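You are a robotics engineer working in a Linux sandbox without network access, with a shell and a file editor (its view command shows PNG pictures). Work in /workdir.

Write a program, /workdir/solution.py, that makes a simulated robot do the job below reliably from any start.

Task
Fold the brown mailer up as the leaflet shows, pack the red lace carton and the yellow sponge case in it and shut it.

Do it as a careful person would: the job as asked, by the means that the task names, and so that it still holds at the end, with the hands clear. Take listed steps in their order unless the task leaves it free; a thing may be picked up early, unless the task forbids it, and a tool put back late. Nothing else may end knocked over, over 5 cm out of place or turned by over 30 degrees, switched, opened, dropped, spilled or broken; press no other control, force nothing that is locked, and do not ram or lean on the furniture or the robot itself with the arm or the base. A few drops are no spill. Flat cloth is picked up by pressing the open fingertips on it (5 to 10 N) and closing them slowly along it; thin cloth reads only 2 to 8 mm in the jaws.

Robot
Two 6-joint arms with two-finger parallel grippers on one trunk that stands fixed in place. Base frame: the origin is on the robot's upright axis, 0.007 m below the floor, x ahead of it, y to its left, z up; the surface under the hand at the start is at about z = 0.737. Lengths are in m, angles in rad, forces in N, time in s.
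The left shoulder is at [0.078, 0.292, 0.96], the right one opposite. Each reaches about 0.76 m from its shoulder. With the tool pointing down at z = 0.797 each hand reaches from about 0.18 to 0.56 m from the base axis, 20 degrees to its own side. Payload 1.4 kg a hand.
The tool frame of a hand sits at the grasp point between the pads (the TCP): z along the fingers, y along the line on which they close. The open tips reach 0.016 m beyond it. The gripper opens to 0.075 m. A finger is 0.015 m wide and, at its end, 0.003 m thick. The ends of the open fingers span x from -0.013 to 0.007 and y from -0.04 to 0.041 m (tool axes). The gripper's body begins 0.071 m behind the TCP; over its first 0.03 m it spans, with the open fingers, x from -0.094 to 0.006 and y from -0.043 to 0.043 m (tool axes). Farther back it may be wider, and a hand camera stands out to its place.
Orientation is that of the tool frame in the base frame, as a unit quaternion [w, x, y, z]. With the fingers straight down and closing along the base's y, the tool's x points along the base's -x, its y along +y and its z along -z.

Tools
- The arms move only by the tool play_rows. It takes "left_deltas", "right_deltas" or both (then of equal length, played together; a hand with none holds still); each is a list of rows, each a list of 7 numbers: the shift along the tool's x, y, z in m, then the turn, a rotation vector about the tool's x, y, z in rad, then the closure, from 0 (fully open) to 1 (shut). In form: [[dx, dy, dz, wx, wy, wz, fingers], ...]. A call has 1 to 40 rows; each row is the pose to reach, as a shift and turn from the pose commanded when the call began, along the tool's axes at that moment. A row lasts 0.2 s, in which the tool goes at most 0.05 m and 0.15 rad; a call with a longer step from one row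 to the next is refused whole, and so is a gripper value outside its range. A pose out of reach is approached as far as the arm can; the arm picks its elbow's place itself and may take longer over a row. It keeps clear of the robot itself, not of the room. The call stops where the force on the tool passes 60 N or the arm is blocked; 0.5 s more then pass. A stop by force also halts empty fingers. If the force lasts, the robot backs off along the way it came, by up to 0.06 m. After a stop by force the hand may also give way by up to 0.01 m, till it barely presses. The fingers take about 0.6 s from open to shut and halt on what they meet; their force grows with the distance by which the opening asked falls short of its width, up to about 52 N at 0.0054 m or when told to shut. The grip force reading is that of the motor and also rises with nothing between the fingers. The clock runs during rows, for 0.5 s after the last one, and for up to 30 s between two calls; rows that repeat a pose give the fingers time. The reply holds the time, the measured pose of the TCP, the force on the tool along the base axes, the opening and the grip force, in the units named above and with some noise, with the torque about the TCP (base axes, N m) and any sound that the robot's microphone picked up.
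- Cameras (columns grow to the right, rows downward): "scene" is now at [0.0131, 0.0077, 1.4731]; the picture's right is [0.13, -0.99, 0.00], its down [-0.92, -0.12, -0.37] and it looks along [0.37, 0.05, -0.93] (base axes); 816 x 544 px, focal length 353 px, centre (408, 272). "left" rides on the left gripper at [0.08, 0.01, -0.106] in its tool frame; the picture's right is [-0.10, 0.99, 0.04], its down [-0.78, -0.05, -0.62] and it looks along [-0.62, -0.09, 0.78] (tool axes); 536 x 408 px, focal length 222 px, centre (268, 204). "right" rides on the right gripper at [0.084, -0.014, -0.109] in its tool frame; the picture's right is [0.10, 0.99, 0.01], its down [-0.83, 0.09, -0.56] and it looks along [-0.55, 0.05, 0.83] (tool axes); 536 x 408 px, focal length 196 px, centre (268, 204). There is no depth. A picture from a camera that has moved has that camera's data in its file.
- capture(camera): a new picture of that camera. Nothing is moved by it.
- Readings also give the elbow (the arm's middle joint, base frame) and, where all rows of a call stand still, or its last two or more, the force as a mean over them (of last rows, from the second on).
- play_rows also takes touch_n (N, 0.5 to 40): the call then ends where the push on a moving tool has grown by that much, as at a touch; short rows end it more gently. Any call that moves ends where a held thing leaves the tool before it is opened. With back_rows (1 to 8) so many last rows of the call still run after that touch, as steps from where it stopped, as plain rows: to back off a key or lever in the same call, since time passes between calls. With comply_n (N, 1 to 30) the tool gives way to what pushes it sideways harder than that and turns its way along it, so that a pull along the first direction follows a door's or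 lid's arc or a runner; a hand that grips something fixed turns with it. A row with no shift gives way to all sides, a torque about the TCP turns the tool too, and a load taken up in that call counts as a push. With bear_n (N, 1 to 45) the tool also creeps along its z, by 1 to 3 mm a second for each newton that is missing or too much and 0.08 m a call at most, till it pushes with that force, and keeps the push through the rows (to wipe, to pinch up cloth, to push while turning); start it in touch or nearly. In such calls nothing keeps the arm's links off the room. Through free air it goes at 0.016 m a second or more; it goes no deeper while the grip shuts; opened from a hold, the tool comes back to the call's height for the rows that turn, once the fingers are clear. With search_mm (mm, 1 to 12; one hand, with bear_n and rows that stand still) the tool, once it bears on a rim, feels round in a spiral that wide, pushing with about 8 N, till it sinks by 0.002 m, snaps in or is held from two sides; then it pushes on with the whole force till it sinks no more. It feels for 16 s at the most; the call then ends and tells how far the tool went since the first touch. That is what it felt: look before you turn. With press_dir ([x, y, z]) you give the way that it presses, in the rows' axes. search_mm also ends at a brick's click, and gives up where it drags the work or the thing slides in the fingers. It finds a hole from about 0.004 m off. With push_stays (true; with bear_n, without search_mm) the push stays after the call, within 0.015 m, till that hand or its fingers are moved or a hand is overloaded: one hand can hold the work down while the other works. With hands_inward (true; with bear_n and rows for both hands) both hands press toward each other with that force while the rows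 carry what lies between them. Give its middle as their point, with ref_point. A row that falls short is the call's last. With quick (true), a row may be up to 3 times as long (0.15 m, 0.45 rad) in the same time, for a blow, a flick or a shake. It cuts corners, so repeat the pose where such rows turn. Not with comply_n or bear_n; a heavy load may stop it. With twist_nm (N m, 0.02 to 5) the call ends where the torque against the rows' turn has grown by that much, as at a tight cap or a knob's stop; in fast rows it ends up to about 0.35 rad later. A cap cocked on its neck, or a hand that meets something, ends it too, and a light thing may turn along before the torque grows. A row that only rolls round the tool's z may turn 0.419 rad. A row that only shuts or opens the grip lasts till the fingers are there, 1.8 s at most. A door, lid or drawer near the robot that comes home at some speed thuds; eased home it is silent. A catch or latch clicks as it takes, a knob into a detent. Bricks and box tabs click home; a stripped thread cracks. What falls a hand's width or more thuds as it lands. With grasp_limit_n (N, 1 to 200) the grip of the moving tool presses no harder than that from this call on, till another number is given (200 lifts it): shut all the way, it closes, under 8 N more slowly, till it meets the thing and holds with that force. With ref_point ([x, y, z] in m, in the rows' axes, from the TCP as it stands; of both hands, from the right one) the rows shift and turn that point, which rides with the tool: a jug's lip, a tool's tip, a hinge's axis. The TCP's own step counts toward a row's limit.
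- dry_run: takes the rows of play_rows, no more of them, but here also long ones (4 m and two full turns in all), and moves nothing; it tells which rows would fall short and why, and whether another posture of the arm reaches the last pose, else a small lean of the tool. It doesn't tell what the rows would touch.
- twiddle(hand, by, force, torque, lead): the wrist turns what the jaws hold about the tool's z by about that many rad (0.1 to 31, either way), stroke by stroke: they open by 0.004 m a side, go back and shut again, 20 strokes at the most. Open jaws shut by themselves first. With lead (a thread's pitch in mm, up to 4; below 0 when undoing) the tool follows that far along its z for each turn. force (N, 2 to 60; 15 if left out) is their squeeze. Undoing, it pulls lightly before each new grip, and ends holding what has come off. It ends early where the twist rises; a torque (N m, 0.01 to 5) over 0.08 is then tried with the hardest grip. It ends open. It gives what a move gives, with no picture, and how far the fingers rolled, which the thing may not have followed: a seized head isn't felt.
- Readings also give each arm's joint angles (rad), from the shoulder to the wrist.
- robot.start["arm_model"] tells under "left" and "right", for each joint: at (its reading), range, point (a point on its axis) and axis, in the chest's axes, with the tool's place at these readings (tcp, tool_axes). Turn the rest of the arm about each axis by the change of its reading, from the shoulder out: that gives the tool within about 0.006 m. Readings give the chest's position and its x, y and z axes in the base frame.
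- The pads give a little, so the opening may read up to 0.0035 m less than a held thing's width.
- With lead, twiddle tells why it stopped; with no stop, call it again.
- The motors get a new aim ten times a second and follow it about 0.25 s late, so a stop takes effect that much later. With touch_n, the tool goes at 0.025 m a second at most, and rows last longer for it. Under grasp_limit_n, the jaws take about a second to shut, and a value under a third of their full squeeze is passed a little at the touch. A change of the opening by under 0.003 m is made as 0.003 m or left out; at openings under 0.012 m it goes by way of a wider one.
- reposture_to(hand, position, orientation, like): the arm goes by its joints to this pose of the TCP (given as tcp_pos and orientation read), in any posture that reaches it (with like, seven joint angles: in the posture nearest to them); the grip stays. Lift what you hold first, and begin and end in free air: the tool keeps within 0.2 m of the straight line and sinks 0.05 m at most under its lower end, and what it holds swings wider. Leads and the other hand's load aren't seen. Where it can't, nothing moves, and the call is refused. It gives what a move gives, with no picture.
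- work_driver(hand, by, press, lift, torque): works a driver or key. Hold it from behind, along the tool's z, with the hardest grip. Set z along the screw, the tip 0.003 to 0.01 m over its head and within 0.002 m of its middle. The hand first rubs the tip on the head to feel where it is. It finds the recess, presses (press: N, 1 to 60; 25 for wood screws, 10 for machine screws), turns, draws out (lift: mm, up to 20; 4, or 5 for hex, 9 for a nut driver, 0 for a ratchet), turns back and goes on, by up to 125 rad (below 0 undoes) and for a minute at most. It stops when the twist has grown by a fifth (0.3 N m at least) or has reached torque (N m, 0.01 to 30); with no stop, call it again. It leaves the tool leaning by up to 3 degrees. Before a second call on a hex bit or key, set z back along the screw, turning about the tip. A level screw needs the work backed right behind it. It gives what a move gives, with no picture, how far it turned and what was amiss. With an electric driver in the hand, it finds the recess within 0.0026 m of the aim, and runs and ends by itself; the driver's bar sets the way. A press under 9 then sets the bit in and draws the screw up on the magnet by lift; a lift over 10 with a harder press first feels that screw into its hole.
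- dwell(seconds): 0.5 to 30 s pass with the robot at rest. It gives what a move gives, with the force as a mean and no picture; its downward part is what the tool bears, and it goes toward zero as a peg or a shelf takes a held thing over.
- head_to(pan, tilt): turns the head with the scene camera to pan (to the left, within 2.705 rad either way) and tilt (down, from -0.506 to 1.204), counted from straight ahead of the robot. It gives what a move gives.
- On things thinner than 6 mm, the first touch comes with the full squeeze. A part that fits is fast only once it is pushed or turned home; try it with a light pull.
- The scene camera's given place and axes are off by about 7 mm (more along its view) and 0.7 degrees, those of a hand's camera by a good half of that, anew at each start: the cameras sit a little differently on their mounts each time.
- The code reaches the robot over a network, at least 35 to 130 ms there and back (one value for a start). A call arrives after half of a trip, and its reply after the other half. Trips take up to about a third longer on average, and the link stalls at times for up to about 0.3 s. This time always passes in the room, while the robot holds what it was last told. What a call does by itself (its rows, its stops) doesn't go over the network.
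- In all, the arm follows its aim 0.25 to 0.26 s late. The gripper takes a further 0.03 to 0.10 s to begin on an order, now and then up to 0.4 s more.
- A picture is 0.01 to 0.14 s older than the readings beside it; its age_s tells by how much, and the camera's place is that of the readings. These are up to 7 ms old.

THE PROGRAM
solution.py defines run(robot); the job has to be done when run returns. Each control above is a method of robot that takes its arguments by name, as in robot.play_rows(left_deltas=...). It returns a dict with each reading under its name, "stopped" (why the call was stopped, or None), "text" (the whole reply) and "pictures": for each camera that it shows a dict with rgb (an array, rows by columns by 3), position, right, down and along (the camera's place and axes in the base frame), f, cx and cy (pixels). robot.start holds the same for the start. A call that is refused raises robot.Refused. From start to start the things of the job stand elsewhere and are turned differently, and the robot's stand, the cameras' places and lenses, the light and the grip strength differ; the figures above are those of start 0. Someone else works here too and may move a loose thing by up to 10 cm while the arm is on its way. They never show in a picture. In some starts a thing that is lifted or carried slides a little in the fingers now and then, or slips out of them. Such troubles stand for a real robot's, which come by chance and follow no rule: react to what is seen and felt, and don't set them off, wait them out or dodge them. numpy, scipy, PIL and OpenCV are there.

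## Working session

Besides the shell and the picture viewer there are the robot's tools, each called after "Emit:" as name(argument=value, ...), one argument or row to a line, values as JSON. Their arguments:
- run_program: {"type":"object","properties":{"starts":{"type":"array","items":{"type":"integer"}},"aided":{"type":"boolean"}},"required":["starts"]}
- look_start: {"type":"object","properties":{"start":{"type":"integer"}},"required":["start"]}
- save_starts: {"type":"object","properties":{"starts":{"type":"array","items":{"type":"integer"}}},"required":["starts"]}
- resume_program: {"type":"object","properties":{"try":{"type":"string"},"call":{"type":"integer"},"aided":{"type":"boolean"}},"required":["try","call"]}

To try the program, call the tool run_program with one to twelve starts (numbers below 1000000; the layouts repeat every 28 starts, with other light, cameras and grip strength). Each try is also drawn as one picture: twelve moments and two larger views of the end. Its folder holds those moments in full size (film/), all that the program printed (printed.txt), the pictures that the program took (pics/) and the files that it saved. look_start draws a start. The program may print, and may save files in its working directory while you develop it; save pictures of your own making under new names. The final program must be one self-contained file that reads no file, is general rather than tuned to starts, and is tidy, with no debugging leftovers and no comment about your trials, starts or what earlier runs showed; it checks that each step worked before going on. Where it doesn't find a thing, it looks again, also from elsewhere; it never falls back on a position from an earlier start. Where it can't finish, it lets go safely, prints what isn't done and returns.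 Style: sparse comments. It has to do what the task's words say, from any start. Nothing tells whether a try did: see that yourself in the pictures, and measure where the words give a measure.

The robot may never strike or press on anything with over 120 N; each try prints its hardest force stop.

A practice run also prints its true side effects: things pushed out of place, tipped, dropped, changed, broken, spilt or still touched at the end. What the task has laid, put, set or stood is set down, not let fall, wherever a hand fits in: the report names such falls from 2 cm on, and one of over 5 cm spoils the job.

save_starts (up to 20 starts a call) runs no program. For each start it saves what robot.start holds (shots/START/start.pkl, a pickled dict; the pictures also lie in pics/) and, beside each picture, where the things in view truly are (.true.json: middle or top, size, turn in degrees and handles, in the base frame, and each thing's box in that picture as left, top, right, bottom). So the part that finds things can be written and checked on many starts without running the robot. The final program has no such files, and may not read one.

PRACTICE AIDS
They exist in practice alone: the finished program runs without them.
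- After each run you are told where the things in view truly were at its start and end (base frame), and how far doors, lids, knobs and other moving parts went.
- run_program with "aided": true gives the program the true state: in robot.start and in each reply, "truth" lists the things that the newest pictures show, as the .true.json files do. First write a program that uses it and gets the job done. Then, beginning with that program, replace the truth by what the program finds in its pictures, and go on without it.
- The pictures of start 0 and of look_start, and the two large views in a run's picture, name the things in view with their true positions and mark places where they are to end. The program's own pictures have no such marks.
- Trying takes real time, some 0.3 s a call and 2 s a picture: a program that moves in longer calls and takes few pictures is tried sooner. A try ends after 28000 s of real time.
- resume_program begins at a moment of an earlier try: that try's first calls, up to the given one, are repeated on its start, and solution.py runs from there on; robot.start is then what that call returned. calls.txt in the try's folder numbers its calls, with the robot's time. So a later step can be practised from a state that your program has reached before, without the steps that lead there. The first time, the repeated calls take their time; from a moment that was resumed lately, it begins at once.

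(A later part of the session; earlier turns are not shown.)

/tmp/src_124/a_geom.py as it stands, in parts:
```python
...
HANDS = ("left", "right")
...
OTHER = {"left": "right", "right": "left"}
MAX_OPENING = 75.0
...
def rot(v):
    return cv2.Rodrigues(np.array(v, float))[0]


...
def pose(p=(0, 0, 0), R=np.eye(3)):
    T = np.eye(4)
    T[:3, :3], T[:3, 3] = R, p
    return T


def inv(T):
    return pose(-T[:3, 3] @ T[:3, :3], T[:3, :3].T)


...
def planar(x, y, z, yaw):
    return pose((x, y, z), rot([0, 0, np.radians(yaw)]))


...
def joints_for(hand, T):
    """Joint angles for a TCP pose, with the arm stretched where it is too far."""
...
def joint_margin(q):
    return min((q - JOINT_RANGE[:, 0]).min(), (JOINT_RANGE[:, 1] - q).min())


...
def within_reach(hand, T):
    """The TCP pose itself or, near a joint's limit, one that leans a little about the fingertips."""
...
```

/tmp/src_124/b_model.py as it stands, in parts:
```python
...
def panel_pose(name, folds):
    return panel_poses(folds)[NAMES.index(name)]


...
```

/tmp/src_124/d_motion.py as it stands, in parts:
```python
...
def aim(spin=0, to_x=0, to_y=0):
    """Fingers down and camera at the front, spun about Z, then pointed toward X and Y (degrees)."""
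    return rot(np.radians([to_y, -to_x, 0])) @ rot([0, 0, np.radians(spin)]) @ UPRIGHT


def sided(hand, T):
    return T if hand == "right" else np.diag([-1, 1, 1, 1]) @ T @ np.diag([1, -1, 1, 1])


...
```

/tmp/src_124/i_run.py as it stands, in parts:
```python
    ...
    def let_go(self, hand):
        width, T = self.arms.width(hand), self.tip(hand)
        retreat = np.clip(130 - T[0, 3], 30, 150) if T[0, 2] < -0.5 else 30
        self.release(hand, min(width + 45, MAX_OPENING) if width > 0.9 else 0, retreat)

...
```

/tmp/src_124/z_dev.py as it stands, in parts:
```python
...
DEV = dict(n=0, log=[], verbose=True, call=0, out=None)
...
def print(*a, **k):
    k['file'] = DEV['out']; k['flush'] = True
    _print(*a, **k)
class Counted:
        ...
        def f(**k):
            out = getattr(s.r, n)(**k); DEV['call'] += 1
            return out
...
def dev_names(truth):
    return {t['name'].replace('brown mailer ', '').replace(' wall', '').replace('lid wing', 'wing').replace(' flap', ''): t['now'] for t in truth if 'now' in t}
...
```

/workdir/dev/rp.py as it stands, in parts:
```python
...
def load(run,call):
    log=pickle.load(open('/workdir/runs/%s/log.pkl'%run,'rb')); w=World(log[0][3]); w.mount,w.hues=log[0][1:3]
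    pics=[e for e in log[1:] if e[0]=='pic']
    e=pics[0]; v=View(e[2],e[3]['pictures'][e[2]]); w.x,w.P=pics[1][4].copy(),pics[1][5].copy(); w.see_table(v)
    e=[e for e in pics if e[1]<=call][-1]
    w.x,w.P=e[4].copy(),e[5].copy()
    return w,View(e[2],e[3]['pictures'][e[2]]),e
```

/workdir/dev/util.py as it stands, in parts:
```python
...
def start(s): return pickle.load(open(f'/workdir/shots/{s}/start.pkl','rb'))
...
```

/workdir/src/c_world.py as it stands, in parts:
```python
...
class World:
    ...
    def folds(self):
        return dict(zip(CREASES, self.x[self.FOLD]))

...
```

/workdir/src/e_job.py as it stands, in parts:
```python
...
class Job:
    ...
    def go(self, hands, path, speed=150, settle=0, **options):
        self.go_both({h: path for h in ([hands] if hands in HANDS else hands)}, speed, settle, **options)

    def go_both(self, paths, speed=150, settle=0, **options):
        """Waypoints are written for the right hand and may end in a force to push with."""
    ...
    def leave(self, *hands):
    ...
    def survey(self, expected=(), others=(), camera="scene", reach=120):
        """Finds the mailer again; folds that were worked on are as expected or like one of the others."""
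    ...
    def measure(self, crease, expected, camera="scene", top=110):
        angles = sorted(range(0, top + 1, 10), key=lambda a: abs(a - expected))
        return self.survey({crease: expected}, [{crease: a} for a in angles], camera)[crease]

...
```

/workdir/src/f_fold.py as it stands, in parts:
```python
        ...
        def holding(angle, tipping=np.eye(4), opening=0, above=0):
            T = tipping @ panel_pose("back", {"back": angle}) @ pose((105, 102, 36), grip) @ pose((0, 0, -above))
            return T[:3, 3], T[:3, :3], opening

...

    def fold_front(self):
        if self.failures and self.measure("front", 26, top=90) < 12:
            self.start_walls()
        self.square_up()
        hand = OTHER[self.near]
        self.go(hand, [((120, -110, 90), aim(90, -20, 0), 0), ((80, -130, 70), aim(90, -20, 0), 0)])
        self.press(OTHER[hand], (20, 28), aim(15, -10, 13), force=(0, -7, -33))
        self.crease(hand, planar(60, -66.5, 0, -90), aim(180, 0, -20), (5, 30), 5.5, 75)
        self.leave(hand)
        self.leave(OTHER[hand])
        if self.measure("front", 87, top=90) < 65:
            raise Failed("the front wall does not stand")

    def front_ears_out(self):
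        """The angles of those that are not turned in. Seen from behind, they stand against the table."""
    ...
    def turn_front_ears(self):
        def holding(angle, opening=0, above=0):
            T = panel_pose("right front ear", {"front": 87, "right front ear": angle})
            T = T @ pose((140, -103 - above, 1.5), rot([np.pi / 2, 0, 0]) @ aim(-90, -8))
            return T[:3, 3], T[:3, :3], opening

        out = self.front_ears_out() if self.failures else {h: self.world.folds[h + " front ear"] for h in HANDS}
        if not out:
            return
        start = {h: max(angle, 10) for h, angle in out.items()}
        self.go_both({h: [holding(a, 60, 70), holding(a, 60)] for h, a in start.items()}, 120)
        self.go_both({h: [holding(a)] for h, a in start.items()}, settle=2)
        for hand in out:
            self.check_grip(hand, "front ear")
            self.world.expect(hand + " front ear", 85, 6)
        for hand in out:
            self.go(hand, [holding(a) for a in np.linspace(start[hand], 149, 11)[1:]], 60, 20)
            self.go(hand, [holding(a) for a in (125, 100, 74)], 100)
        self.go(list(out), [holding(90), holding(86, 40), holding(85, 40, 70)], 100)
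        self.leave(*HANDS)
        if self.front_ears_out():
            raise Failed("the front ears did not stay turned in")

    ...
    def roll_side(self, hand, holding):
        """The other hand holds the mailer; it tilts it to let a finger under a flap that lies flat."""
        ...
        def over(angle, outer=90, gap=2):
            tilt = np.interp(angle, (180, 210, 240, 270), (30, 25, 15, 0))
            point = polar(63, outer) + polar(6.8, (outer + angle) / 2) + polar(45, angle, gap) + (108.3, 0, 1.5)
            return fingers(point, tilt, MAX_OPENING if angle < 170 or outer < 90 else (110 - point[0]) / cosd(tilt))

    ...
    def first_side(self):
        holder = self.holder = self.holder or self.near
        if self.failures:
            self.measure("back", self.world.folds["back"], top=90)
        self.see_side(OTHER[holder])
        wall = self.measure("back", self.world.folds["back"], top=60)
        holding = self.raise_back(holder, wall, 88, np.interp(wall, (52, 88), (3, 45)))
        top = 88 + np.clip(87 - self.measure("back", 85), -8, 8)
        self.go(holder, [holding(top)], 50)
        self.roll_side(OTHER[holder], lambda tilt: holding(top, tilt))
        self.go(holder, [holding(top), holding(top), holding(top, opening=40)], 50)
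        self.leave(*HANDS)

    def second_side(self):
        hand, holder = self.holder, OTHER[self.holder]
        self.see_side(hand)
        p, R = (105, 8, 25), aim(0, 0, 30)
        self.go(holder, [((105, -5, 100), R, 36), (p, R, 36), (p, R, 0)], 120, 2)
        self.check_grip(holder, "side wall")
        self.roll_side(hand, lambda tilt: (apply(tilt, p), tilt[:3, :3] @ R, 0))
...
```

```bash
cd /workdir && python3 - <<'E'
p='/workdir/src/f_fold.py'; s=open(p).read()
def rep(a,b):
    global s
    assert s.count(a)==1,(s.count(a),a); s=s.replace(a,b)
rep('''        if self.measure("front", 87, top=90) < 65:
''','''        if self.see_front() < 65:
''')
rep('''        if self.failures and self.measure("front", 26, top=90) < 12:
''','''        if self.failures and self.see_front() < 12:
''')
rep('''    def fold_front(self):
''','''    def see_front(self):
        """Bending the front wall over leaves its ears standing forward."""
        ears = [h + " front ear" for h in HANDS]
        guesses = [dict.fromkeys(ears, -25 * (a > 65)) | {"front": a} for a in (87, 75, *range(60, -1, -10))]
        return self.survey(guesses[0], guesses[1:])["front"]

    def fold_front(self):
''')
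rep('''        out = self.front_ears_out() if self.failures else {h: self.world.folds[h + " front ear"] for h in HANDS}
''','''        out = self.front_ears_out() if self.failures else dict.fromkeys(HANDS, -20)
''')
rep('''        self.go_both({h: [holding(a, 60, 70), holding(a, 60)] for h, a in start.items()}, 120)
        self.go_both({h: [holding(a)] for h, a in start.items()}, settle=2)
''','''        self.go_both({h: [(holding(out[h], above=z)[0], holding(a)[1], MAX_OPENING) for z in (70, 0)]
                      for h, a in start.items()}, 120)
        self.go_both({h: [holding(a, 40), holding(a)] for h, a in start.items()}, 60, 2)
''')
rep('''        self.roll_side(OTHER[holder], lambda tilt: holding(top, tilt))
''','''        try:
            self.roll_side(OTHER[holder], lambda tilt: holding(top, tilt))
        except Failed:
            # A back wall that springs down by itself throws the mailer over.
            if "click" not in self.arms.heard:
                self.let_go(OTHER[holder])
                self.leave(OTHER[holder])
                self.go(holder, [holding(a) for a in np.linspace(top, wall, 5)], 70)
            raise
''')
open(p,'w').write(s)
E
(cat dev/x_inj.py; cat <<'E'
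PLANS = {(0.397, 0.002): {7: (7, .5), 8: (22, 1), 9: (21, 1)},
         (0.41, -0.029): {2: (11, .5), 5: (6, .3), 6: (10, .5), 8: (24, .5)},
         (0.386, 0.013): {4: (7, .5), 5: (13, .5), 8: (12, 1), 12: (6, .3), 14: (6, .6)},
         (0.36, -0.061): {6: (9, .7), 8: (10, .7), 9: (13, 1), 15: (9, .5)}}
E
) > dev/x_tmp.py; dev/build.sh x_tmp.py; cat > /tmp/fr.py <<'E'
import sys,pickle,glob,builtins; sys.path[:0]=['/workdir','/workdir/dev']
from rp import *
import numpy as np; S=solution; S.print=lambda *a,**k:None
from multiprocessing import Pool
def one(d):
    run=d.split('/')[-1]
    try:
        L=open(d+'/log.txt').read().split('\n'); assert L[0].startswith('== 0'); c=int([l for l in L if l.startswith('== 7')][0].split()[-1])
    except Exception: return []
    w,v,e=load(run,c); j=S.Job.__new__(S.Job); j.world=w; j.view=lambda c:v; S.DEV['log'].append([])
    j.see_front(); f=S.dev_names(e[3].get('truth',[])); k=['front','left front ear','right front ear']
    return [[w.folds[x] for x in k]+[f.get(x,np.nan) for x in k]]
R=np.array(sum(Pool(6).map(one,sorted(glob.glob('/workdir/runs/1[0-4]*'))),[]))
builtins.print(len(R),'min',np.nanmin(R,0),'max',np.nanmax(R,0),'err',np.nanmean(R[:,:3]-R[:,3:],0),np.nanstd(R[:,:3]-R[:,3:],0))
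def hold(a,above): return S.panel_pose("right front ear",{"front":87,"right front ear":a})@S.pose((140,-103-above,1.5),S.rot([np.pi/2,0,0])@S.aim(-90,-8))
for a in (10,-20,-25):
    m=[];bad=0
    for x in (325,350,385,420):
      for y in (-105,-50,0,50,105):
        for t in (-100,-95,-90,-85,-80):
          for h in S.HANDS:
            for z in (0,70):
              T=S.planar(x,y,732,t)@S.sided(h,S.pose(hold(a,z)[:3,3],hold(10,z)[:3,:3]))@S.inv(S.TIP); m.append(S.joint_margin(S.joints_for(h,T)))
              try: S.within_reach(h,T)
              except S.Failed: bad+=1
    builtins.print(a,np.round(np.percentile(m,[0,5,25,50])*100),bad,len(m))
E
python3 /tmp/fr.py; python3 -V
```

```text
25 min [ 68.024 -32.296 -34.438     nan -35.    -35.   ] max [ 94.48    1.468   0.746     nan -13.    -13.   ] err [  nan 7.228 4.509] [  nan 9.189 6.894]
10 [-41. -20.   8.  32.] 6 400
-20 [-48. -26.   5.  29.] 8 400
-25 [-49. -27.   4.  28.] 8 400
Python 3.13.15/tmp/fr.py:14: RuntimeWarning: All-NaN slice encountered
  builtins.print(len(R),'min',np.nanmin(R,0),'max',np.nanmax(R,0),'err',np.nanmean(R[:,:3]-R[:,3:],0),np.nanstd(R[:,:3]-R[:,3:],0))
/tmp/fr.py:14: RuntimeWarning: Mean of empty slice
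  builtins.print(len(R),'min',np.nanmin(R,0),'max',np.nanmax(R,0),'err',np.nanmean(R[:,:3]-R[:,3:],0),np.nanstd(R[:,:3]-R[:,3:],0))
numpy/lib/_nanfunctions_impl.py:2015: RuntimeWarning: Degrees of freedom <= 0 for slice.
  var = nanvar(a, axis=axis, dtype=dtype, out=out, ddof=ddof,
```

```bash
cd /workdir && sed -i 's/if self.see_front() < 65:/if self.see_front() < 60:/' src/f_fold.py && dev/build.sh x_tmp.py
```

```text
(no output)
```

Emit:
run_program(
  starts=[292,298,293,295],
  aided=true,
)

```text
start 292: the program ran to its end; ended at 692 s after 311 calls; force stops 0; side effects: none; picture: runs/142_start292/film.png
truly, at the start (base frame, m): brown mailer middle [0.397, 0.002, 0.733], turned -72.0 degrees; red lace carton middle [0.347, 0.332, 0.74], turned -83.0 degrees; brown mailer inside top [0.401, 0.003, 0.734], turned -72.0 degrees; yellow sponge case middle [0.35, -0.339, 0.74], turned -41.0 degrees; brown mailer left inner wall middle [0.331, 0.2, 0.733], turned to 0.0 degrees (shut 90.0, open 0.0); brown mailer left wall top middle [0.342, 0.168, 0.733], turned to 0.0 degrees (shut 90.0, open 0.0); brown mailer left outer wall middle [0.353, 0.135, 0.733], turned to 0.0 degrees (shut 90.0, open 0.0); brown mailer left back ear middle [0.446, 0.16, 0.733], turned to 0.0 degrees (shut 90.0, open 0.0); brown mailer right front ear middle [0.348, -0.157, 0.733], turned to -0.0 degrees (shut 90.0, open 0.0); brown mailer left front ear middle [0.263, 0.099, 0.733], turned to -0.0 degrees (shut 90.0, open 0.0); brown mailer front wall middle [0.304, -0.029, 0.733], turned to 0.0 degrees (shut 90.0, open 0.0); brown mailer right outer wall middle [0.441, -0.131, 0.733], turned to 0.0 degrees (shut 90.0, open 0.0); brown mailer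 right wall top middle [0.452, -0.164, 0.733], turned to 0.0 degrees (shut 90.0, open 0.0); brown mailer left lid wing middle [0.545, 0.178, 0.733], turned to 0.0 degrees (shut 90.0, open 0.0); brown mailer right inner wall middle [0.463, -0.197, 0.733], turned to 0.0 degrees (shut 90.0, open 0.0); brown mailer back wall middle [0.49, 0.033, 0.733], turned to -0.0 degrees (shut 90.0, open 0.0)
truly, at the end (base frame, m): red lace carton middle [0.442, 0.032, 0.743], turned 5.0 degrees; yellow sponge case middle [0.454, -0.043, 0.743], turned 2.0 degrees; brown mailer right wall top middle [0.443, -0.113, 0.796], turned to 91.9 degrees (shut 90.0, open 0.0); brown mailer left wall top middle [0.429, 0.097, 0.796], turned to 89.4 degrees (shut 90.0, open 0.0); brown mailer right outer wall middle [0.443, -0.116, 0.764], turned to 89.6 degrees (shut 90.0, open 0.0); lace stud middle [0.606, 0.326, 0.748], turned -84.0 degrees; brown mailer right inner wall middle [0.443, -0.109, 0.764], turned to 87.5 degrees (shut 90.0, open 0.0); brown mailer right lid wing middle [0.442, -0.105, 0.77], turned to 89.1 degrees (shut 90.0, open 0.0); brown mailer left outer wall middle [0.429, 0.1, 0.764], turned to 89.6 degrees (shut 90.0, open 0.0); brown mailer left inner wall middle [0.429, 0.093, 0.765], turned to 89.9 degrees (shut 90.0, open 0.0); lace holder middle [0.629, 0.412, 0.738], turned -85.0 degrees; brown mailer front wall middle [0.369, -0.013, 0.764], turned to 89.2 degrees (shut 90.0, open 0.0); brown mailer lid middle [0.436, -0.008, 0.793], turned to 90.9 degrees (shut 90.0, open 0.0)
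truly, parts that move: brown mailer left inner wall turns from 90 (shut) to 0 (open) degrees: 0 at the start, 0 to 111 on the way, 89.9 at the end; brown mailer left wall top turns from 90 (shut) to 0 (open) degrees: 0 at the start, 0 to 99 on the way, 89.4 at the end; brown mailer left outer wall turns from 90 (shut) to 0 (open) degrees: 0 at the start, 0 to 90.4 on the way, 89.6 at the end; brown mailer left back ear turns from 90 (shut) to 0 (open) degrees: 0 at the start, 0 to 151.2 on the way, 89.6 at the end; brown mailer right front ear turns from 90 (shut) to 0 (open) degrees: -0 at the start, -55.6 to 148.6 on the way, 89.6 at the end; brown mailer left front ear turns from 90 (shut) to 0 (open) degrees: -0 at the start, -55.6 to 147.4 on the way, 89.6 at the end; brown mailer front wall turns from 90 (shut) to 0 (open) degrees: 0 at the start, 0 to 154 on the way, 89.2 at the end; brown mailer right outer wall turns from 90 (shut) to 0 (open) degrees: 0 at the start, -0.7 to 90.4 on the way, 89.6 at the end

start 298: the program ran to its end; ended at 713 s after 329 calls; force stops 0; side effects: none; picture: runs/142_start298/film.png
truly, at the start (base frame, m): brown mailer middle [0.41, -0.029, 0.739], turned -85.0 degrees; red lace carton middle [0.387, 0.351, 0.747], turned -153.0 degrees; brown mailer inside top [0.414, -0.029, 0.741], turned -85.0 degrees; yellow sponge case middle [0.389, -0.376, 0.747], turned 29.0 degrees; brown mailer left front ear middle [0.302, 0.097, 0.739], turned to -0.0 degrees (shut 90.0, open 0.0); brown mailer left outer wall middle [0.398, 0.11, 0.739], turned to 0.0 degrees (shut 90.0, open 0.0); brown mailer left wall top middle [0.395, 0.145, 0.739], turned to 0.0 degrees (shut 90.0, open 0.0); brown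 mailer right front ear middle [0.325, -0.172, 0.739], turned to -0.0 degrees (shut 90.0, open 0.0); brown mailer left inner wall middle [0.393, 0.179, 0.739], turned to 0.0 degrees (shut 90.0, open 0.0); brown mailer front wall middle [0.312, -0.037, 0.739], turned to 0.0 degrees (shut 90.0, open 0.0); brown mailer right outer wall middle [0.421, -0.169, 0.739], turned to 0.0 degrees (shut 90.0, open 0.0); brown mailer right wall top middle [0.424, -0.204, 0.739], turned to 0.0 degrees (shut 90.0, open 0.0); brown mailer left back ear middle [0.495, 0.113, 0.739], turned to 0.0 degrees (shut 90.0, open 0.0); brown mailer right inner wall middle [0.427, -0.238, 0.739], turned to 0.0 degrees (shut 90.0, open 0.0); brown mailer back wall middle [0.508, -0.021, 0.739], turned to -0.0 degrees (shut 90.0, open 0.0); brown mailer right back ear middle [0.517, -0.156, 0.739], turned to 0.0 degrees (shut 90.0, open 0.0)
truly, at the end (base frame, m): red lace carton middle [0.41, 0.035, 0.75], turned 174.0 degrees; brown mailer right wall top middle [0.384, -0.111, 0.802], turned to 91.4 degrees (shut 90.0, open 0.0); brown mailer right outer wall middle [0.383, -0.115, 0.771], turned to 89.6 degrees (shut 90.0, open 0.0); brown mailer right inner wall middle [0.384, -0.108, 0.771], turned to 88.0 degrees (shut 90.0, open 0.0); brown mailer right lid wing middle [0.384, -0.104, 0.776], turned to 89.1 degrees (shut 90.0, open 0.0); brown mailer left wall top middle [0.408, 0.098, 0.802], turned to 90.5 degrees (shut 90.0, open 0.0); brown mailer left outer wall middle [0.408, 0.101, 0.771], turned to 89.6 degrees (shut 90.0, open 0.0); brown mailer left inner wall middle [0.407, 0.094, 0.771], turned to 88.8 degrees (shut 90.0, open 0.0); lace stud middle [0.65, 0.415, 0.754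], turned -91.0 degrees; lace stud middle [0.649, 0.373, 0.754], turned -91.0 degrees; lace stud middle [0.651, 0.457, 0.754], turned -91.0 degrees; brown mailer lid middle [0.396, -0.007, 0.8], turned to 90.9 degrees (shut 90.0, open 0.0); red t-shirt middle [0.689, -0.379, 0.77], its own corners (two of the hem, then the upper outer ends) [[0.61, -0.381, 0.739], [0.682, -0.375, 0.739], [0.735, -0.478, 0.739], [0.636, -0.301, 0.739]], the middle of its top edge [0.772, -0.403, 0.743], 20% lying open; orange elastic lace middle [0.681, 0.414, 0.754]; brown mailer front wall middle [0.329, 0.001, 0.77], turned to 89.3 degrees (shut 90.0, open 0.0); lace holder middle [0.68, 0.372, 0.745], turned -91.0 degrees
truly, parts that move: brown mailer left front ear turns from 90 (shut) to 0 (open) degrees: -0 at the start, -27.9 to 148.6 on the way, 89.6 at the end; brown mailer left outer wall turns from 90 (shut) to 0 (open) degrees: 0 at the start, -0.2 to 90.4 on the way, 89.6 at the end; brown mailer left wall top turns from 90 (shut) to 0 (open) degrees: 0 at the start, 0 to 99.3 on the way, 90.5 at the end; brown mailer right front ear turns from 90 (shut) to 0 (open) degrees: -0 at the start, -27.9 to 148.6 on the way, 89.6 at the end; brown mailer left inner wall turns from 90 (shut) to 0 (open) degrees: 0 at the start, 0 to 110.5 on the way, 88.8 at the end; brown mailer front wall turns from 90 (shut) to 0 (open) degrees: 0 at the start, 0 to 146.8 on the way, 89.3 at the end; brown mailer right outer wall turns from 90 (shut) to 0 (open) degrees: 0 at the start, 0 to 90.4 on the way, 89.6 at the end; brown mailer right wall top turns from 90 (shut) to 0 (open) degrees: 0 at the start, -0.4 to 99.6 on the way, 91.4 at the end

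start 293: the program ran to its end; ended at 546 s after 254 calls; force stops 2, the hardest at 63 N; side effects: none; picture: runs/142_start293/film.png
truly, at the start (base frame, m): brown mailer middle [0.386, 0.013, 0.733], turned -95.0 degrees; red lace carton middle [0.41, 0.41, 0.741], turned 165.0 degrees; brown mailer inside top [0.39, 0.013, 0.735], turned -95.0 degrees; yellow sponge case middle [0.406, -0.316, 0.741], turned -24.0 degrees; brown mailer left front ear middle [0.302, 0.156, 0.733], turned to -0.0 degrees (shut 90.0, open 0.0); brown mailer left outer wall middle [0.399, 0.152, 0.733], turned to 0.0 degrees (shut 90.0, open 0.0); brown mailer right front ear middle [0.278, -0.113, 0.733], turned to -0.0 degrees (shut 90.0, open 0.0); brown mailer left wall top middle [0.402, 0.187, 0.733], turned to 0.0 degrees (shut 90.0, open 0.0); brown mailer left inner wall middle [0.405, 0.221, 0.733], turned to 0.0 degrees (shut 90.0, open 0.0); brown mailer front wall middle [0.289, 0.022, 0.733], turned to 0.0 degrees (shut 90.0, open 0.0); brown mailer right outer wall middle [0.374, -0.126, 0.733], turned to 0.0 degrees (shut 90.0, open 0.0); brown mailer right wall top middle [0.371, -0.161, 0.733], turned to 0.0 degrees (shut 90.0, open 0.0); brown mailer right inner wall middle [0.368, -0.195, 0.733], turned to 0.0 degrees (shut 90.0, open 0.0); brown mailer left back ear middle [0.495, 0.139, 0.733], turned to 0.0 degrees (shut 90.0, open 0.0); brown mailer back wall middle [0.484, 0.004, 0.733], turned to -0.0 degrees (shut 90.0, open 0.0); brown mailer right back ear middle [0.471, -0.13, 0.733], turned to 0.0 degrees (shut 90.0, open 0.0)
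truly, at the end (base frame, m): brown mailer middle [0.398, -0.011, 0.733], turned -90.0 degrees; red lace carton middle [0.41, 0.41, 0.741], turned 165.0 degrees; brown mailer inside top [0.402, -0.011, 0.735], turned -90.0 degrees; yellow sponge case middle [0.406, -0.316, 0.741], turned -24.0 degrees; brown mailer right inner wall middle [0.397, -0.155, 0.805], turned to 62.5 degrees (shut 90.0, open 0.0); brown mailer right wall top middle [0.397, -0.17, 0.776], turned to 20.6 degrees (shut 90.0, open 0.0); brown mailer left inner wall middle [0.399, 0.198, 0.734], turned to -0.0 degrees (shut 90.0, open 0.0); brown mailer right outer wall middle [0.397, -0.144, 0.753], turned to 39.3 degrees (shut 90.0, open 0.0); brown mailer left wall top middle [0.399, 0.163, 0.734], turned to 0.1 degrees (shut 90.0, open 0.0); brown mailer right front ear middle [0.361, -0.118, 0.763], turned to 87.1 degrees (shut 90.0, open 0.0); brown mailer left front ear middle [0.362, 0.097, 0.763], turned to 84.5 degrees (shut 90.0, open 0.0); brown mailer left outer wall middle [0.399, 0.129, 0.733], turned to 0.2 degrees (shut 90.0, open 0.0); brown mailer right back ear middle [0.463, -0.119, 0.776], turned to 85.8 degrees (shut 90.0, open 0.0); brown mailer left back ear middle [0.464, 0.095, 0.776], turned to 85.5 degrees (shut 90.0, open 0.0); brown mailer left lid wing middle [0.555, 0.108, 0.827], turned to 0.2 degrees (shut 90.0, open 0.0); brown mailer right lid wing middle [0.553, -0.133, 0.827], turned to -0.0 degrees (shut 90.0, open 0.0)
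truly, parts that move: brown mailer left front ear turns from 90 (shut) to 0 (open) degrees: -0 at the start, -46.4 to 148 on the way, 84.5 at the end; brown mailer left outer wall turns from 90 (shut) to 0 (open) degrees: 0 at the start, 0 to 6.1 on the way, 0.2 at the end; brown mailer right front ear turns from 90 (shut) to 0 (open) degrees: -0 at the start, -46.4 to 147 on the way, 87.1 at the end; brown mailer left wall top turns from 90 (shut) to 0 (open) degrees: 0 at the start, -0.4 to 0.1 on the way, 0.1 at the end; brown mailer left inner wall turns from 90 (shut) to 0 (open) degrees: 0 at the start, -0.3 to 0 on the way, -0 at the end; brown mailer front wall turns from 90 (shut) to 0 (open) degrees: 0 at the start, 0 to 151.4 on the way, 90.7 at the end; brown mailer right outer wall turns from 90 (shut) to 0 (open) degrees: 0 at the start, -0.2 to 90.4 on the way, 39.3 at the end; brown mailer right wall top turns from 90 (shut) to 0 (open) degrees: 0 at the start, -4.1 to 99 on the way, 20.6 at the end

start 295: the program ran to its end; ended at 770 s after 358 calls; force stops 0; side effects: none; picture: runs/142_start295/film.png
truly, at the start (base frame, m): brown mailer middle [0.36, -0.061, 0.74], turned -104.0 degrees; red lace carton middle [0.371, 0.286, 0.747], turned 100.0 degrees; brown mailer inside top [0.364, -0.062, 0.741], turned -104.0 degrees; yellow sponge case middle [0.391, -0.431, 0.747], turned -21.0 degrees; brown mailer left front ear middle [0.297, 0.093, 0.74], turned to -0.0 degrees (shut 90.0, open 0.0); brown mailer left outer wall middle [0.393, 0.075, 0.74], turned to 0.0 degrees (shut 90.0, open 0.0); brown mailer left wall top middle [0.401, 0.109, 0.74], turned to 0.0 degrees (shut 90.0, open 0.0); brown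 mailer left inner wall middle [0.409, 0.143, 0.74], turned to 0.0 degrees (shut 90.0, open 0.0); brown mailer right inner wall middle [0.311, -0.264, 0.74], turned to 0.0 degrees (shut 90.0, open 0.0); brown mailer right wall top middle [0.319, -0.231, 0.74], turned to 0.0 degrees (shut 90.0, open 0.0); brown mailer right outer wall middle [0.327, -0.197, 0.74], turned to 0.0 degrees (shut 90.0, open 0.0); brown mailer front wall middle [0.265, -0.038, 0.74], turned to 0.0 degrees (shut 90.0, open 0.0); brown mailer right back ear middle [0.422, -0.214, 0.74], turned to 0.0 degrees (shut 90.0, open 0.0); brown mailer left back ear middle [0.486, 0.048, 0.74], turned to 0.0 degrees (shut 90.0, open 0.0); brown mailer right front ear middle [0.234, -0.169, 0.74], turned to -0.0 degrees (shut 90.0, open 0.0); brown mailer back wall middle [0.455, -0.084, 0.74], turned to -0.0 degrees (shut 90.0, open 0.0)
truly, at the end (base frame, m): red lace carton middle [0.422, -0.008, 0.75], turned -176.0 degrees; brown mailer right wall top middle [0.421, -0.154, 0.803], turned to 92.5 degrees (shut 90.0, open 0.0); brown mailer right outer wall middle [0.421, -0.157, 0.772], turned to 89.6 degrees (shut 90.0, open 0.0); brown mailer right inner wall middle [0.42, -0.15, 0.772], turned to 86.9 degrees (shut 90.0, open 0.0); brown mailer right lid wing middle [0.42, -0.146, 0.777], turned to 89.0 degrees (shut 90.0, open 0.0); lace stud middle [0.619, 0.366, 0.755], turned -85.0 degrees; lace stud middle [0.623, 0.324, 0.755], turned -85.0 degrees; brown mailer left wall top middle [0.41, 0.056, 0.803], turned to 89.0 degrees (shut 90.0, open 0.0); lace stud middle [0.627, 0.282, 0.755], turned -85.0 degrees; brown mailer left outer wall middle [0.41, 0.06, 0.772], turned to 89.6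 degrees (shut 90.0, open 0.0); orange elastic lace middle [0.65, 0.369, 0.755]; brown mailer front wall middle [0.348, -0.052, 0.771], turned to 89.3 degrees (shut 90.0, open 0.0); brown mailer left inner wall middle [0.41, 0.053, 0.772], turned to 90.3 degrees (shut 90.0, open 0.0); brown mailer lid middle [0.416, -0.049, 0.801], turned to 91.5 degrees (shut 90.0, open 0.0); brown mailer left lid wing middle [0.41, 0.049, 0.777], turned to 89.1 degrees (shut 90.0, open 0.0); lace stud middle [0.631, 0.24, 0.755], turned -85.0 degrees
truly, parts that move: brown mailer left front ear turns from 90 (shut) to 0 (open) degrees: -0 at the start, -45.2 to 147.9 on the way, 89.6 at the end; brown mailer left outer wall turns from 90 (shut) to 0 (open) degrees: 0 at the start, -0.2 to 90.4 on the way, 89.6 at the end; brown mailer left wall top turns from 90 (shut) to 0 (open) degrees: 0 at the start, 0 to 99 on the way, 89 at the end; brown mailer left inner wall turns from 90 (shut) to 0 (open) degrees: 0 at the start, 0 to 112.3 on the way, 90.3 at the end; brown mailer right inner wall turns from 90 (shut) to 0 (open) degrees: 0 at the start, 0 to 110 on the way, 86.9 at the end; brown mailer right wall top turns from 90 (shut) to 0 (open) degrees: 0 at the start, 0 to 99.3 on the way, 92.5 at the end; brown mailer right outer wall turns from 90 (shut) to 0 (open) degrees: 0 at the start, 0 to 90.4 on the way, 89.6 at the end; brown mailer front wall turns from 90 (shut) to 0 (open) degrees: 0 at the start, 0 to 151 on the way, 89.3 at the end
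```

```bash
cd /workdir && dev/inj 142 | uniq | grep -v 'EARS.* 85 ' | head -60; for s in 292 295; do dev/l2 142_start$s 7 3 190; done
```

```text
#### 142_start292
INJECT 7 7 ['turn_front_ears']
INJECT 8 22 ['bear', 'click_tabs', 'roll_side', 'first_side']
INJECT 9 21 ['bear', 'click_tabs', 'roll_side', 'second_side']
DONE
#### 142_start293
INJECT 4 7 ['pry', 'fold_back_ear', '<lambda>']
INJECT 5 13 ['raise_back', 'start_walls']
INJECT 8 12 ['squeeze_side', 'click_tabs', 'roll_side', 'first_side']
RETRY first_side a move fell short: stopped in row 7 (right hand): the force on the tool passed its limit at 60 N (the readings ar
RETRY first_side a move fell short: stopped in row 6 (right hand): the force on the tool passed its limit at 63 N (the readings ar
RETRY first_side the right side's tabs did not click
GAVE UP
#### 142_start295
INJECT 6 9 ['crease', 'fold_front']
INJECT 8 10 ['roll_side', 'first_side']
INJECT 9 13 ['click_tabs', 'roll_side', 'second_side']
INJECT 15 9 ['tuck_in', 'shut_lid']
DONE
#### 142_start298
INJECT 2 11 ['crease', 'fold_back_ear', '<lambda>']
INJECT 5 6 ['start_walls']
INJECT 6 10 ['press', 'fold_front']
INJECT 8 24 ['bear', 'click_tabs', 'roll_side', 'first_side']
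DONE
== 7 turn the front ears in after call 125
#126 L [-138,-79,37] w75 | R [138,-81,38] w75 
#127 L [-141,-62,38] w2 | R [141,-62,38] w2 B0.392,-0.01 -88.0 0 front=87 back=37 Lfe=9 Rfe=11
== 7 turn the front ears in after call 125
#126 L [-137,-80,38] w75 | R [138,-80,38] w75 
#127 L [-139,-63,39] w2 | R [139,-63,38] w2 B0.389,-0.045 -91.0 0 front=87 back=36 Lfe=9 Rfe=10
```

```bash
cd /workdir && ls && ls src dev && cat dev/final.sh && wc -l src/*
```

```text
__pycache__
dev
pics
runs
shots
solution.py
src
start0
dev:
ajar.py
backs.py
base0.py
both.sh
build.sh
call
cl.py
cmpmask.py
e1.py
e2.py
ears.py
earv.py
ed.py
ends.py
fake.py
final.sh
fit0.py
fit_004_start1.pkl
fit_004_start13.pkl
fit_005_start13.pkl
fit_005_start21.pkl
geo.py
grips.py
grips2.py
grips3.py
grips4.py
gx.sh
inj
items.py
kin0.py
kin1.py
l2
layouts.py
lg
lidbias.py
log
mos.py
palm.py
picks.py
pv.py
reach.py
refit.py
res.sh
rp.py
scan2.py
scan3.py
show.py
side.py
strip.py
sum
t1.py
t2.py
t3.py
tk
tk.py
tops.py
util.py
x.py
x_c.py
x_dry.py
x_e.py
x_g.py
x_inj.py
x_res.py
x_tmp.py
x_tuck.py

src:
a_geom.py
b_model.py
c_world.py
d_motion.py
e_job.py
f_fold.py
g_pack.py
h_close.py
i_run.py
j_main.txt
z_dev.py
#!/bin/bash
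cd /workdir && cat src/[a-i]_*.py src/j_main.txt | grep -v '# DEV' > solution.py && python3 -m py_compile solution.py && wc solution.py
  169 src/a_geom.py
   97 src/b_model.py
  317 src/c_world.py
  109 src/d_motion.py
  169 src/e_job.py
  306 src/f_fold.py
   77 src/g_pack.py
  161 src/h_close.py
   55 src/i_run.py
   12 src/j_main.txt
  106 src/z_dev.py
 1578 total
```

```bash
cd /workdir && cat src/f_fold.py
```

```text
    def press(self, hand, xy, R, height=100, force=(0, 0, -25)):
        self.go(hand, [((*xy, height), R, 0), ((*xy, 12), R, 0)])
        self.go(hand, [((*xy, -4), R, 0), ((*xy, 0), R, 0, force)], 40)

    def pry(self, hand, push):
        """Lifts a flat back ear by the friction of one pad on its edge, until its crease takes a set."""
        R = lean(5) @ aim(0, 0, ear_slant(hand, self.world.box))
        to_centre = MAX_OPENING / 2 * R[:, 1]

        def pad(radius, angle, z, force=(0, 0, 0)):
            return polar(radius, angle) + (105, 92, z) + to_centre, R, MAX_OPENING, force

        self.go(hand, [pad(70, 0, 90), pad(70, 0, 12)])
        self.go(hand, [pad(70, 0, -3), pad(70, 0, -3, (0, 0, -10))], 40)
        table = (self.tip(hand)[:3, 3] - to_centre)[2]
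        self.go(hand, [pad(70, 0, table, (0, 0, -4)), pad(60, 0, table, (-push, 0, -6))], 50)
        self.go(hand, [pad(60, 0, table, (-push, 0, 2))], 6)
        self.go(hand, [pad(60, a, table, polar(-push, a)) for a in np.linspace(5, 52, 9)], 20, 8)
        self.go(hand, [pad(62, 40, table), pad(80, 35, 0), pad(80, 35, 30)], 60)

    def fold_back_ear(self, hand):
        ear, slant = hand + " back ear", ear_slant(hand, self.world.box)
        angle = self.measure(ear, self.world.folds[ear])
        p, R = self.straight(OTHER[hand], (30, 30, 0), aim(0, -20, 10))
        self.press(OTHER[hand], p[:2], R)
        for push in (9, 12, 15):
            if angle < 12:
                self.pry(hand, push)
                self.go(hand, [((205, 60, 60), aim(20 + min(slant, 0), 0, slant + 15), MAX_OPENING)])
                angle = self.measure(ear, 20, hand, 60)
        if angle < 12:
            raise Failed(f"the {ear} does not come off the table")
        self.crease(hand, planar(105, 88, 0, 0), aim(min(slant, 0), 0, slant), (30, 25), 0, 25)
        self.leave(*HANDS)
        if self.measure(ear, 87) < 70:
            raise Failed(f"the {ear} does not stand")

    def pinch_back_ear(self, hand, wall, to_y):
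        """Gives the hand's waypoint as a function of the back wall's angle and the mailer's tipping."""
        grip = inv(panel_pose("back", {"back": wall}))[:3, :3] @ aim(0, 0, to_y)

        def holding(angle, tipping=np.eye(4), opening=0, above=0):
            T = tipping @ panel_pose("back", {"back": angle}) @ pose((105, 102, 36), grip) @ pose((0, 0, -above))
            return T[:3, 3], T[:3, :3], opening

        p, R, _ = holding(wall, above=45)
        self.go(hand, [(p + (0, -15, 25), aim(0, 0, to_y + 8), 40), (p, R, 40), holding(wall, opening=40)], 120)
        self.go(hand, [holding(wall)], settle=2)
        self.check_grip(hand, "back ear")
        return holding

    def check_grip(self, hand, part):
        if self.arms.width(hand) < 0.9:
            raise Failed(f"the {hand} hand does not hold the {part}")

    def square_up(self):
        """Carries the mailer by a standing ear to where both hands work best."""
        world = self.world
        self.park(*HANDS)
        self.survey()
        goal = world.free_place(self.view("scene"), np.array([385, 0, 0, -90]))
        print('goal', goal)  # DEV
        self.leave(*HANDS)
        for _ in range(3):
            start, wall = world.x[world.PLACE].copy(), world.folds["back"]
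            way = (goal - start) * (1, 1, 0, 1)
            if (abs(way) < [8, 20, 1, 3]).all():
                return
            slant = max(ear_slant(self.lead, planar(*place)) for place in (start, goal))
            holding = self.pinch_back_ear(self.lead, wall, slant + 5 - wall / 5)
            shifts = [inv(world.box) @ planar(*start + share * way + (0, 0, 2, 0)) for share in np.linspace(0, 1, 6)]
            self.go(self.lead, [holding(wall, shift) for shift in shifts], 50, 2)
            world.x[world.PLACE] += way
            self.go(self.lead, [holding(wall), holding(wall, opening=40), holding(wall, opening=40, above=55)], 70)
            self.leave(self.lead)
            self.survey()

    def start_walls(self):
        """Tips the floor up from the held front wall, then lowers it from the back wall."""
        def tipped(angle):
            return panel_pose("front", {"front": -angle})

        def slant_and_top(wall):
            to_y = np.interp(self.world.box[0, 3] - 0.7 * wall * (self.world.box[0, 3] > 370),
                             (315, 340, 385, 420), (-12, 0, 3, 12))
            return to_y, min(wall + 53 - max(to_y, 0), 88)

        hand, wall = self.near, self.measure("back", self.world.folds["back"], top=60)
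        R = aim(90, -25)
        self.press(OTHER[hand], (70, -82), R)
        to_y, top = slant_and_top(wall)
        holding = self.pinch_back_ear(hand, wall, to_y)
        self.go(hand, [holding(wall, tipped(a)) for a in np.linspace(9, 54, 6)], 70, 25)
        self.check_grip(hand, "back ear")
        self.go(OTHER[hand], [((70, -82, 35), R, 0)])
        self.go(hand, [holding(top + (wall - top) * a / 54, tipped(a)) for a in np.linspace(45, 0, 6)], 70)
        self.press(OTHER[hand], (80, -40), R, 35)
        self.world.expect("front", 26, 6)
        for left in range(5, -1, -1):
            rest = 0.57 * (top - 14)
            self.go(hand, [holding((top + rest) / 2), holding(rest), holding(rest, opening=40),
                           holding(rest, opening=40, above=55)], 70)
            wall = self.measure("back", rest, top=60)
            if wall > 45 or top > 84 or not left:
                break
            to_y, top = slant_and_top(wall)
            holding = self.raise_back(hand, wall, top, to_y)
        self.leave(*HANDS)
        if wall < 28:
            raise Failed("the back wall took no set")

    def crease(self, hand, hinge, grip, tilts, push, dwell):
        """Gets under a pried panel and bends it over."""
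        def finger(point, angle, push=0):
            R = hinge[:3, :3] @ lean(np.interp(angle, (20, 70), tilts)) @ grip
            return apply(hinge, point), R, 0, hinge[:3, :3] @ polar(0, angle, -push * min(angle / 60, 1))

        angles = np.linspace(75, 148, 6)
        self.go(hand, [finger((78, 0, 60), 0), finger((75, 0, 5), 0)], 100)
        self.go(hand, [finger(polar(63, a) - (3, 0, 15), a, push * (a > 20)) for a in (18.5, 30, 45, 60, 75)], 40)
        self.go(hand, [finger(polar(48, a, 2), a, push) for a in angles], 40, dwell)
        self.go(hand, [finger(polar(48, a, 2), a) for a in angles[-2::-1]] + [finger((40, 0, 90), 50)], 100)

    def see_front(self):
        """Bending the front wall over leaves its ears standing forward."""
        ears = [h + " front ear" for h in HANDS]
        guesses = [dict.fromkeys(ears, -25 * (a > 65)) | {"front": a} for a in (87, 75, *range(60, -1, -10))]
        return self.survey(guesses[0], guesses[1:])["front"]

    def fold_front(self):
        if self.failures and self.see_front() < 12:
            self.start_walls()
        self.square_up()
        hand = OTHER[self.near]
        self.go(hand, [((120, -110, 90), aim(90, -20, 0), 0), ((80, -130, 70), aim(90, -20, 0), 0)])
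        self.press(OTHER[hand], (20, 28), aim(15, -10, 13), force=(0, -7, -33))
        self.crease(hand, planar(60, -66.5, 0, -90), aim(180, 0, -20), (5, 30), 5.5, 75)
        self.leave(hand)
        self.leave(OTHER[hand])
        if self.see_front() < 60:
            raise Failed("the front wall does not stand")

    def front_ears_out(self):
        """The angles of those that are not turned in. Seen from behind, they stand against the table."""
        self.survey()
        angles = {}
        for hand in HANDS:
            self.go(hand, [EAR_VIEW], settle=1)
            ear = hand + " front ear"
            guesses = [{ear: a, "front": wall} for a in (85, 30, 0, -25) for wall in (87, 75)]
            angles[hand] = self.world.likeliest(self.view(hand), guesses)[ear]
            print('EARS', hand, angles[hand], np.array(self.world.dev) - self.world.dev[0])  # DEV
            self.leave(hand)
        return {hand: angle for hand, angle in angles.items() if angle < 55}

    def turn_front_ears(self):
        def holding(angle, opening=0, above=0):
            T = panel_pose("right front ear", {"front": 87, "right front ear": angle})
            T = T @ pose((140, -103 - above, 1.5), rot([np.pi / 2, 0, 0]) @ aim(-90, -8))
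            return T[:3, 3], T[:3, :3], opening

        out = self.front_ears_out() if self.failures else dict.fromkeys(HANDS, -20)
        if not out:
            return
        start = {h: max(angle, 10) for h, angle in out.items()}
        self.go_both({h: [(holding(out[h], above=z)[0], holding(a)[1], MAX_OPENING) for z in (70, 0)]
                      for h, a in start.items()}, 120)
        self.go_both({h: [holding(a, 40), holding(a)] for h, a in start.items()}, 60, 2)
        for hand in out:
            self.check_grip(hand, "front ear")
            self.world.expect(hand + " front ear", 85, 6)
        for hand in out:
            self.go(hand, [holding(a) for a in np.linspace(start[hand], 149, 11)[1:]], 60, 20)
            self.go(hand, [holding(a) for a in (125, 100, 74)], 100)
        self.go(list(out), [holding(90), holding(86, 40), holding(85, 40, 70)], 100)
        self.leave(*HANDS)
        if self.front_ears_out():
            raise Failed("the front ears did not stay turned in")

    def raise_back(self, hand, wall, top, to_y):
        holding = self.pinch_back_ear(hand, wall, to_y)
        self.go(hand, [holding(a) for a in np.linspace(wall, top, 6)[1:]], 70, 15)
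        return holding

    def roll_side(self, hand, holding):
        """The other hand holds the mailer; it tilts it to let a finger under a flap that lies flat."""
        def fingers(point, tilt, opening=0, to_y=30):
            R = lean(tilt) @ aim(0, 0, to_y)
            return point + (0, 8, 0) - opening / 2 * R[:, 1], R, opening

        def rising(angle, out=0):
            return fingers(polar(130, angle) + (101 + out, 0, np.interp(angle, (15, 55), (-17, -11))),
                           35, 0, np.interp(angle, (15, 50), (10, 30)))

        def over(angle, outer=90, gap=2):
            tilt = np.interp(angle, (180, 210, 240, 270), (30, 25, 15, 0))
            point = polar(63, outer) + polar(6.8, (outer + angle) / 2) + polar(45, angle, gap) + (108.3, 0, 1.5)
            return fingers(point, tilt, MAX_OPENING if angle < 170 or outer < 90 else (110 - point[0]) / cosd(tilt))

        holder, folds = OTHER[hand], self.world.folds
        outer, bend = min(folds[hand + " outer"], 89), folds[hand + " top"] + folds[hand + " inner"]
        if outer + bend < 30:
            self.gather_ears(hand)
            p, R, _ = rising(15, 28)
            self.go(holder, [holding(TILT)], 50)
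            self.go(hand, [(p + (0, 0, 70), R, 0), (p, R, 0), rising(15)], 120)
            path, bend = [rising(a) for a in (25, 40, 55, 70)], 0
        else:
            p, R, opening = over(outer + bend, outer, 15)
            self.go(hand, [(p + (0, 0, 50), R, opening), (p, R, opening)], 120)
            path = [over(a + bend, a) for a in np.linspace(outer, 89, 4)]
        self.go(holder, [holding(np.eye(4)), (*holding(np.eye(4)), (0, 0, -12))], 50)
        self.go(hand, path, 60)
        self.go(hand, [over(a) for a in (90, 110, 135, 160, 180, 195, 210, 225) if a >= 90 + bend] + [over(240)], 40)
        if not self.click_tabs(hand):
            raise Failed(f"the {hand} side's tabs did not click")
        self.arms.heard = ""
        for name in ("front ear", "back ear", "outer", "top", "inner"):
            self.world.expect(f"{hand} {name}", 90, 1)
        for name in ("front", "back"):
            self.world.expect(name, 89, 2)

    def gather_ears(self, hand):
        """Ears that stand out would jam the rising wall."""
        p, R = np.array([94, -1, 28]), aim(0, 0, 20)
        above = p + (0, -15, 65), R, MAX_OPENING
        self.go(hand, [above, (p, R, MAX_OPENING), (p, R, 6)], 120, 2)
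        self.go(hand, [(p, R, 60), above], 120)

    def see_side(self, hand):
        names = [f"{hand} {name}" for name in ("outer", "top", "inner")]
        guesses = [dict(zip(names, (outer, bend, bend))) for bend in (0, 15, 30, 45, 60, 80) for outer in range(0, 91, 15)]
        self.survey(guesses[0], guesses[1:])

    def squeeze_side(self, hand):
        """Brings the inner wall up to the ears; the roll of the jaws lifts its tabs over the floor."""
        R = aim(0, 0, 30)
        for low in (20, 15, 12, 12):
            self.go(hand, [((97, 10, low), lean(-3) @ R, 26), ((104, 10, low + 3), R, 12)], 10)
            self.go(hand, [((105, 10, low + 3), R, 0)], settle=2)
            if self.arms.width(hand) < 12:
                return self.arms.width(hand) > 5.5
        return False

    def click_tabs(self, hand):
        """The palm bears on the ridge while the jaws lightly keep the tabs over their slots."""
        def bearing(opening, push):
            return (105, 29, 26), aim(0, 0, 51), opening, (0, 0, -push), PALM

        def bear(opening, push, **options):
            try:
                self.go(hand, [bearing(opening, push)], 30, 3, **options)
            except Failed:
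                return STOPPING_FORCE
            return self.arms.force(hand)[2]

        if not self.squeeze_side(hand):
            return False
        self.go(hand, [((105, 10, 25), aim(0, 0, 30), 13), ((105, 29, 32), aim(0, 0, 51), 13)], 40)
        push = 20
        for newtons in (29, 33, 37, 38, 38, 38):
            for _ in range(4):
                self.go(hand, [bearing(17, 0)], 30, 1)
                self.go(hand, [bearing(0, 0)], 30, 3, grasp_limit_n=12)
                if self.arms.reply[hand + "_gripper_force"] < 20:
                    break
            for opening in (0, 0, 0, 12.5):
                push += np.clip(0.6 * (newtons - bear(opening, push)), -10, 8)
            if "click" in self.arms.heard:
                break
        for _ in range(2):
            push += np.clip(36 - bear(16, push, grasp_limit_n=200), -10, 12)
        self.go(hand, [((105, 29, 32), aim(0, 0, 51), 22), ((105, 8, 25), aim(0, 0, 30), 22)], 40)
        return "click" in self.arms.heard

    def first_side(self):
        holder = self.holder = self.holder or self.near
        if self.failures:
            self.measure("back", self.world.folds["back"], top=90)
        self.see_side(OTHER[holder])
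        wall = self.measure("back", self.world.folds["back"], top=60)
        holding = self.raise_back(holder, wall, 88, np.interp(wall, (52, 88), (3, 45)))
        top = 88 + np.clip(87 - self.measure("back", 85), -8, 8)
        self.go(holder, [holding(top)], 50)
        try:
            self.roll_side(OTHER[holder], lambda tilt: holding(top, tilt))
        except Failed:
            # A back wall that springs down by itself throws the mailer over.
            if "click" not in self.arms.heard:
                self.let_go(OTHER[holder])
                self.leave(OTHER[holder])
                self.go(holder, [holding(a) for a in np.linspace(top, wall, 5)], 70)
            raise
        self.go(holder, [holding(top), holding(top), holding(top, opening=40)], 50)
        self.leave(*HANDS)

    def second_side(self):
        hand, holder = self.holder, OTHER[self.holder]
        self.see_side(hand)
        p, R = (105, 8, 25), aim(0, 0, 30)
        self.go(holder, [((105, -5, 100), R, 36), (p, R, 36), (p, R, 0)], 120, 2)
        self.check_grip(holder, "side wall")
        self.roll_side(hand, lambda tilt: (apply(tilt, p), tilt[:3, :3] @ R, 0))
        self.go(holder, [(p, R, 0), (p, R, 0), (p, R, 24)], 50)
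        self.leave(*HANDS)
```

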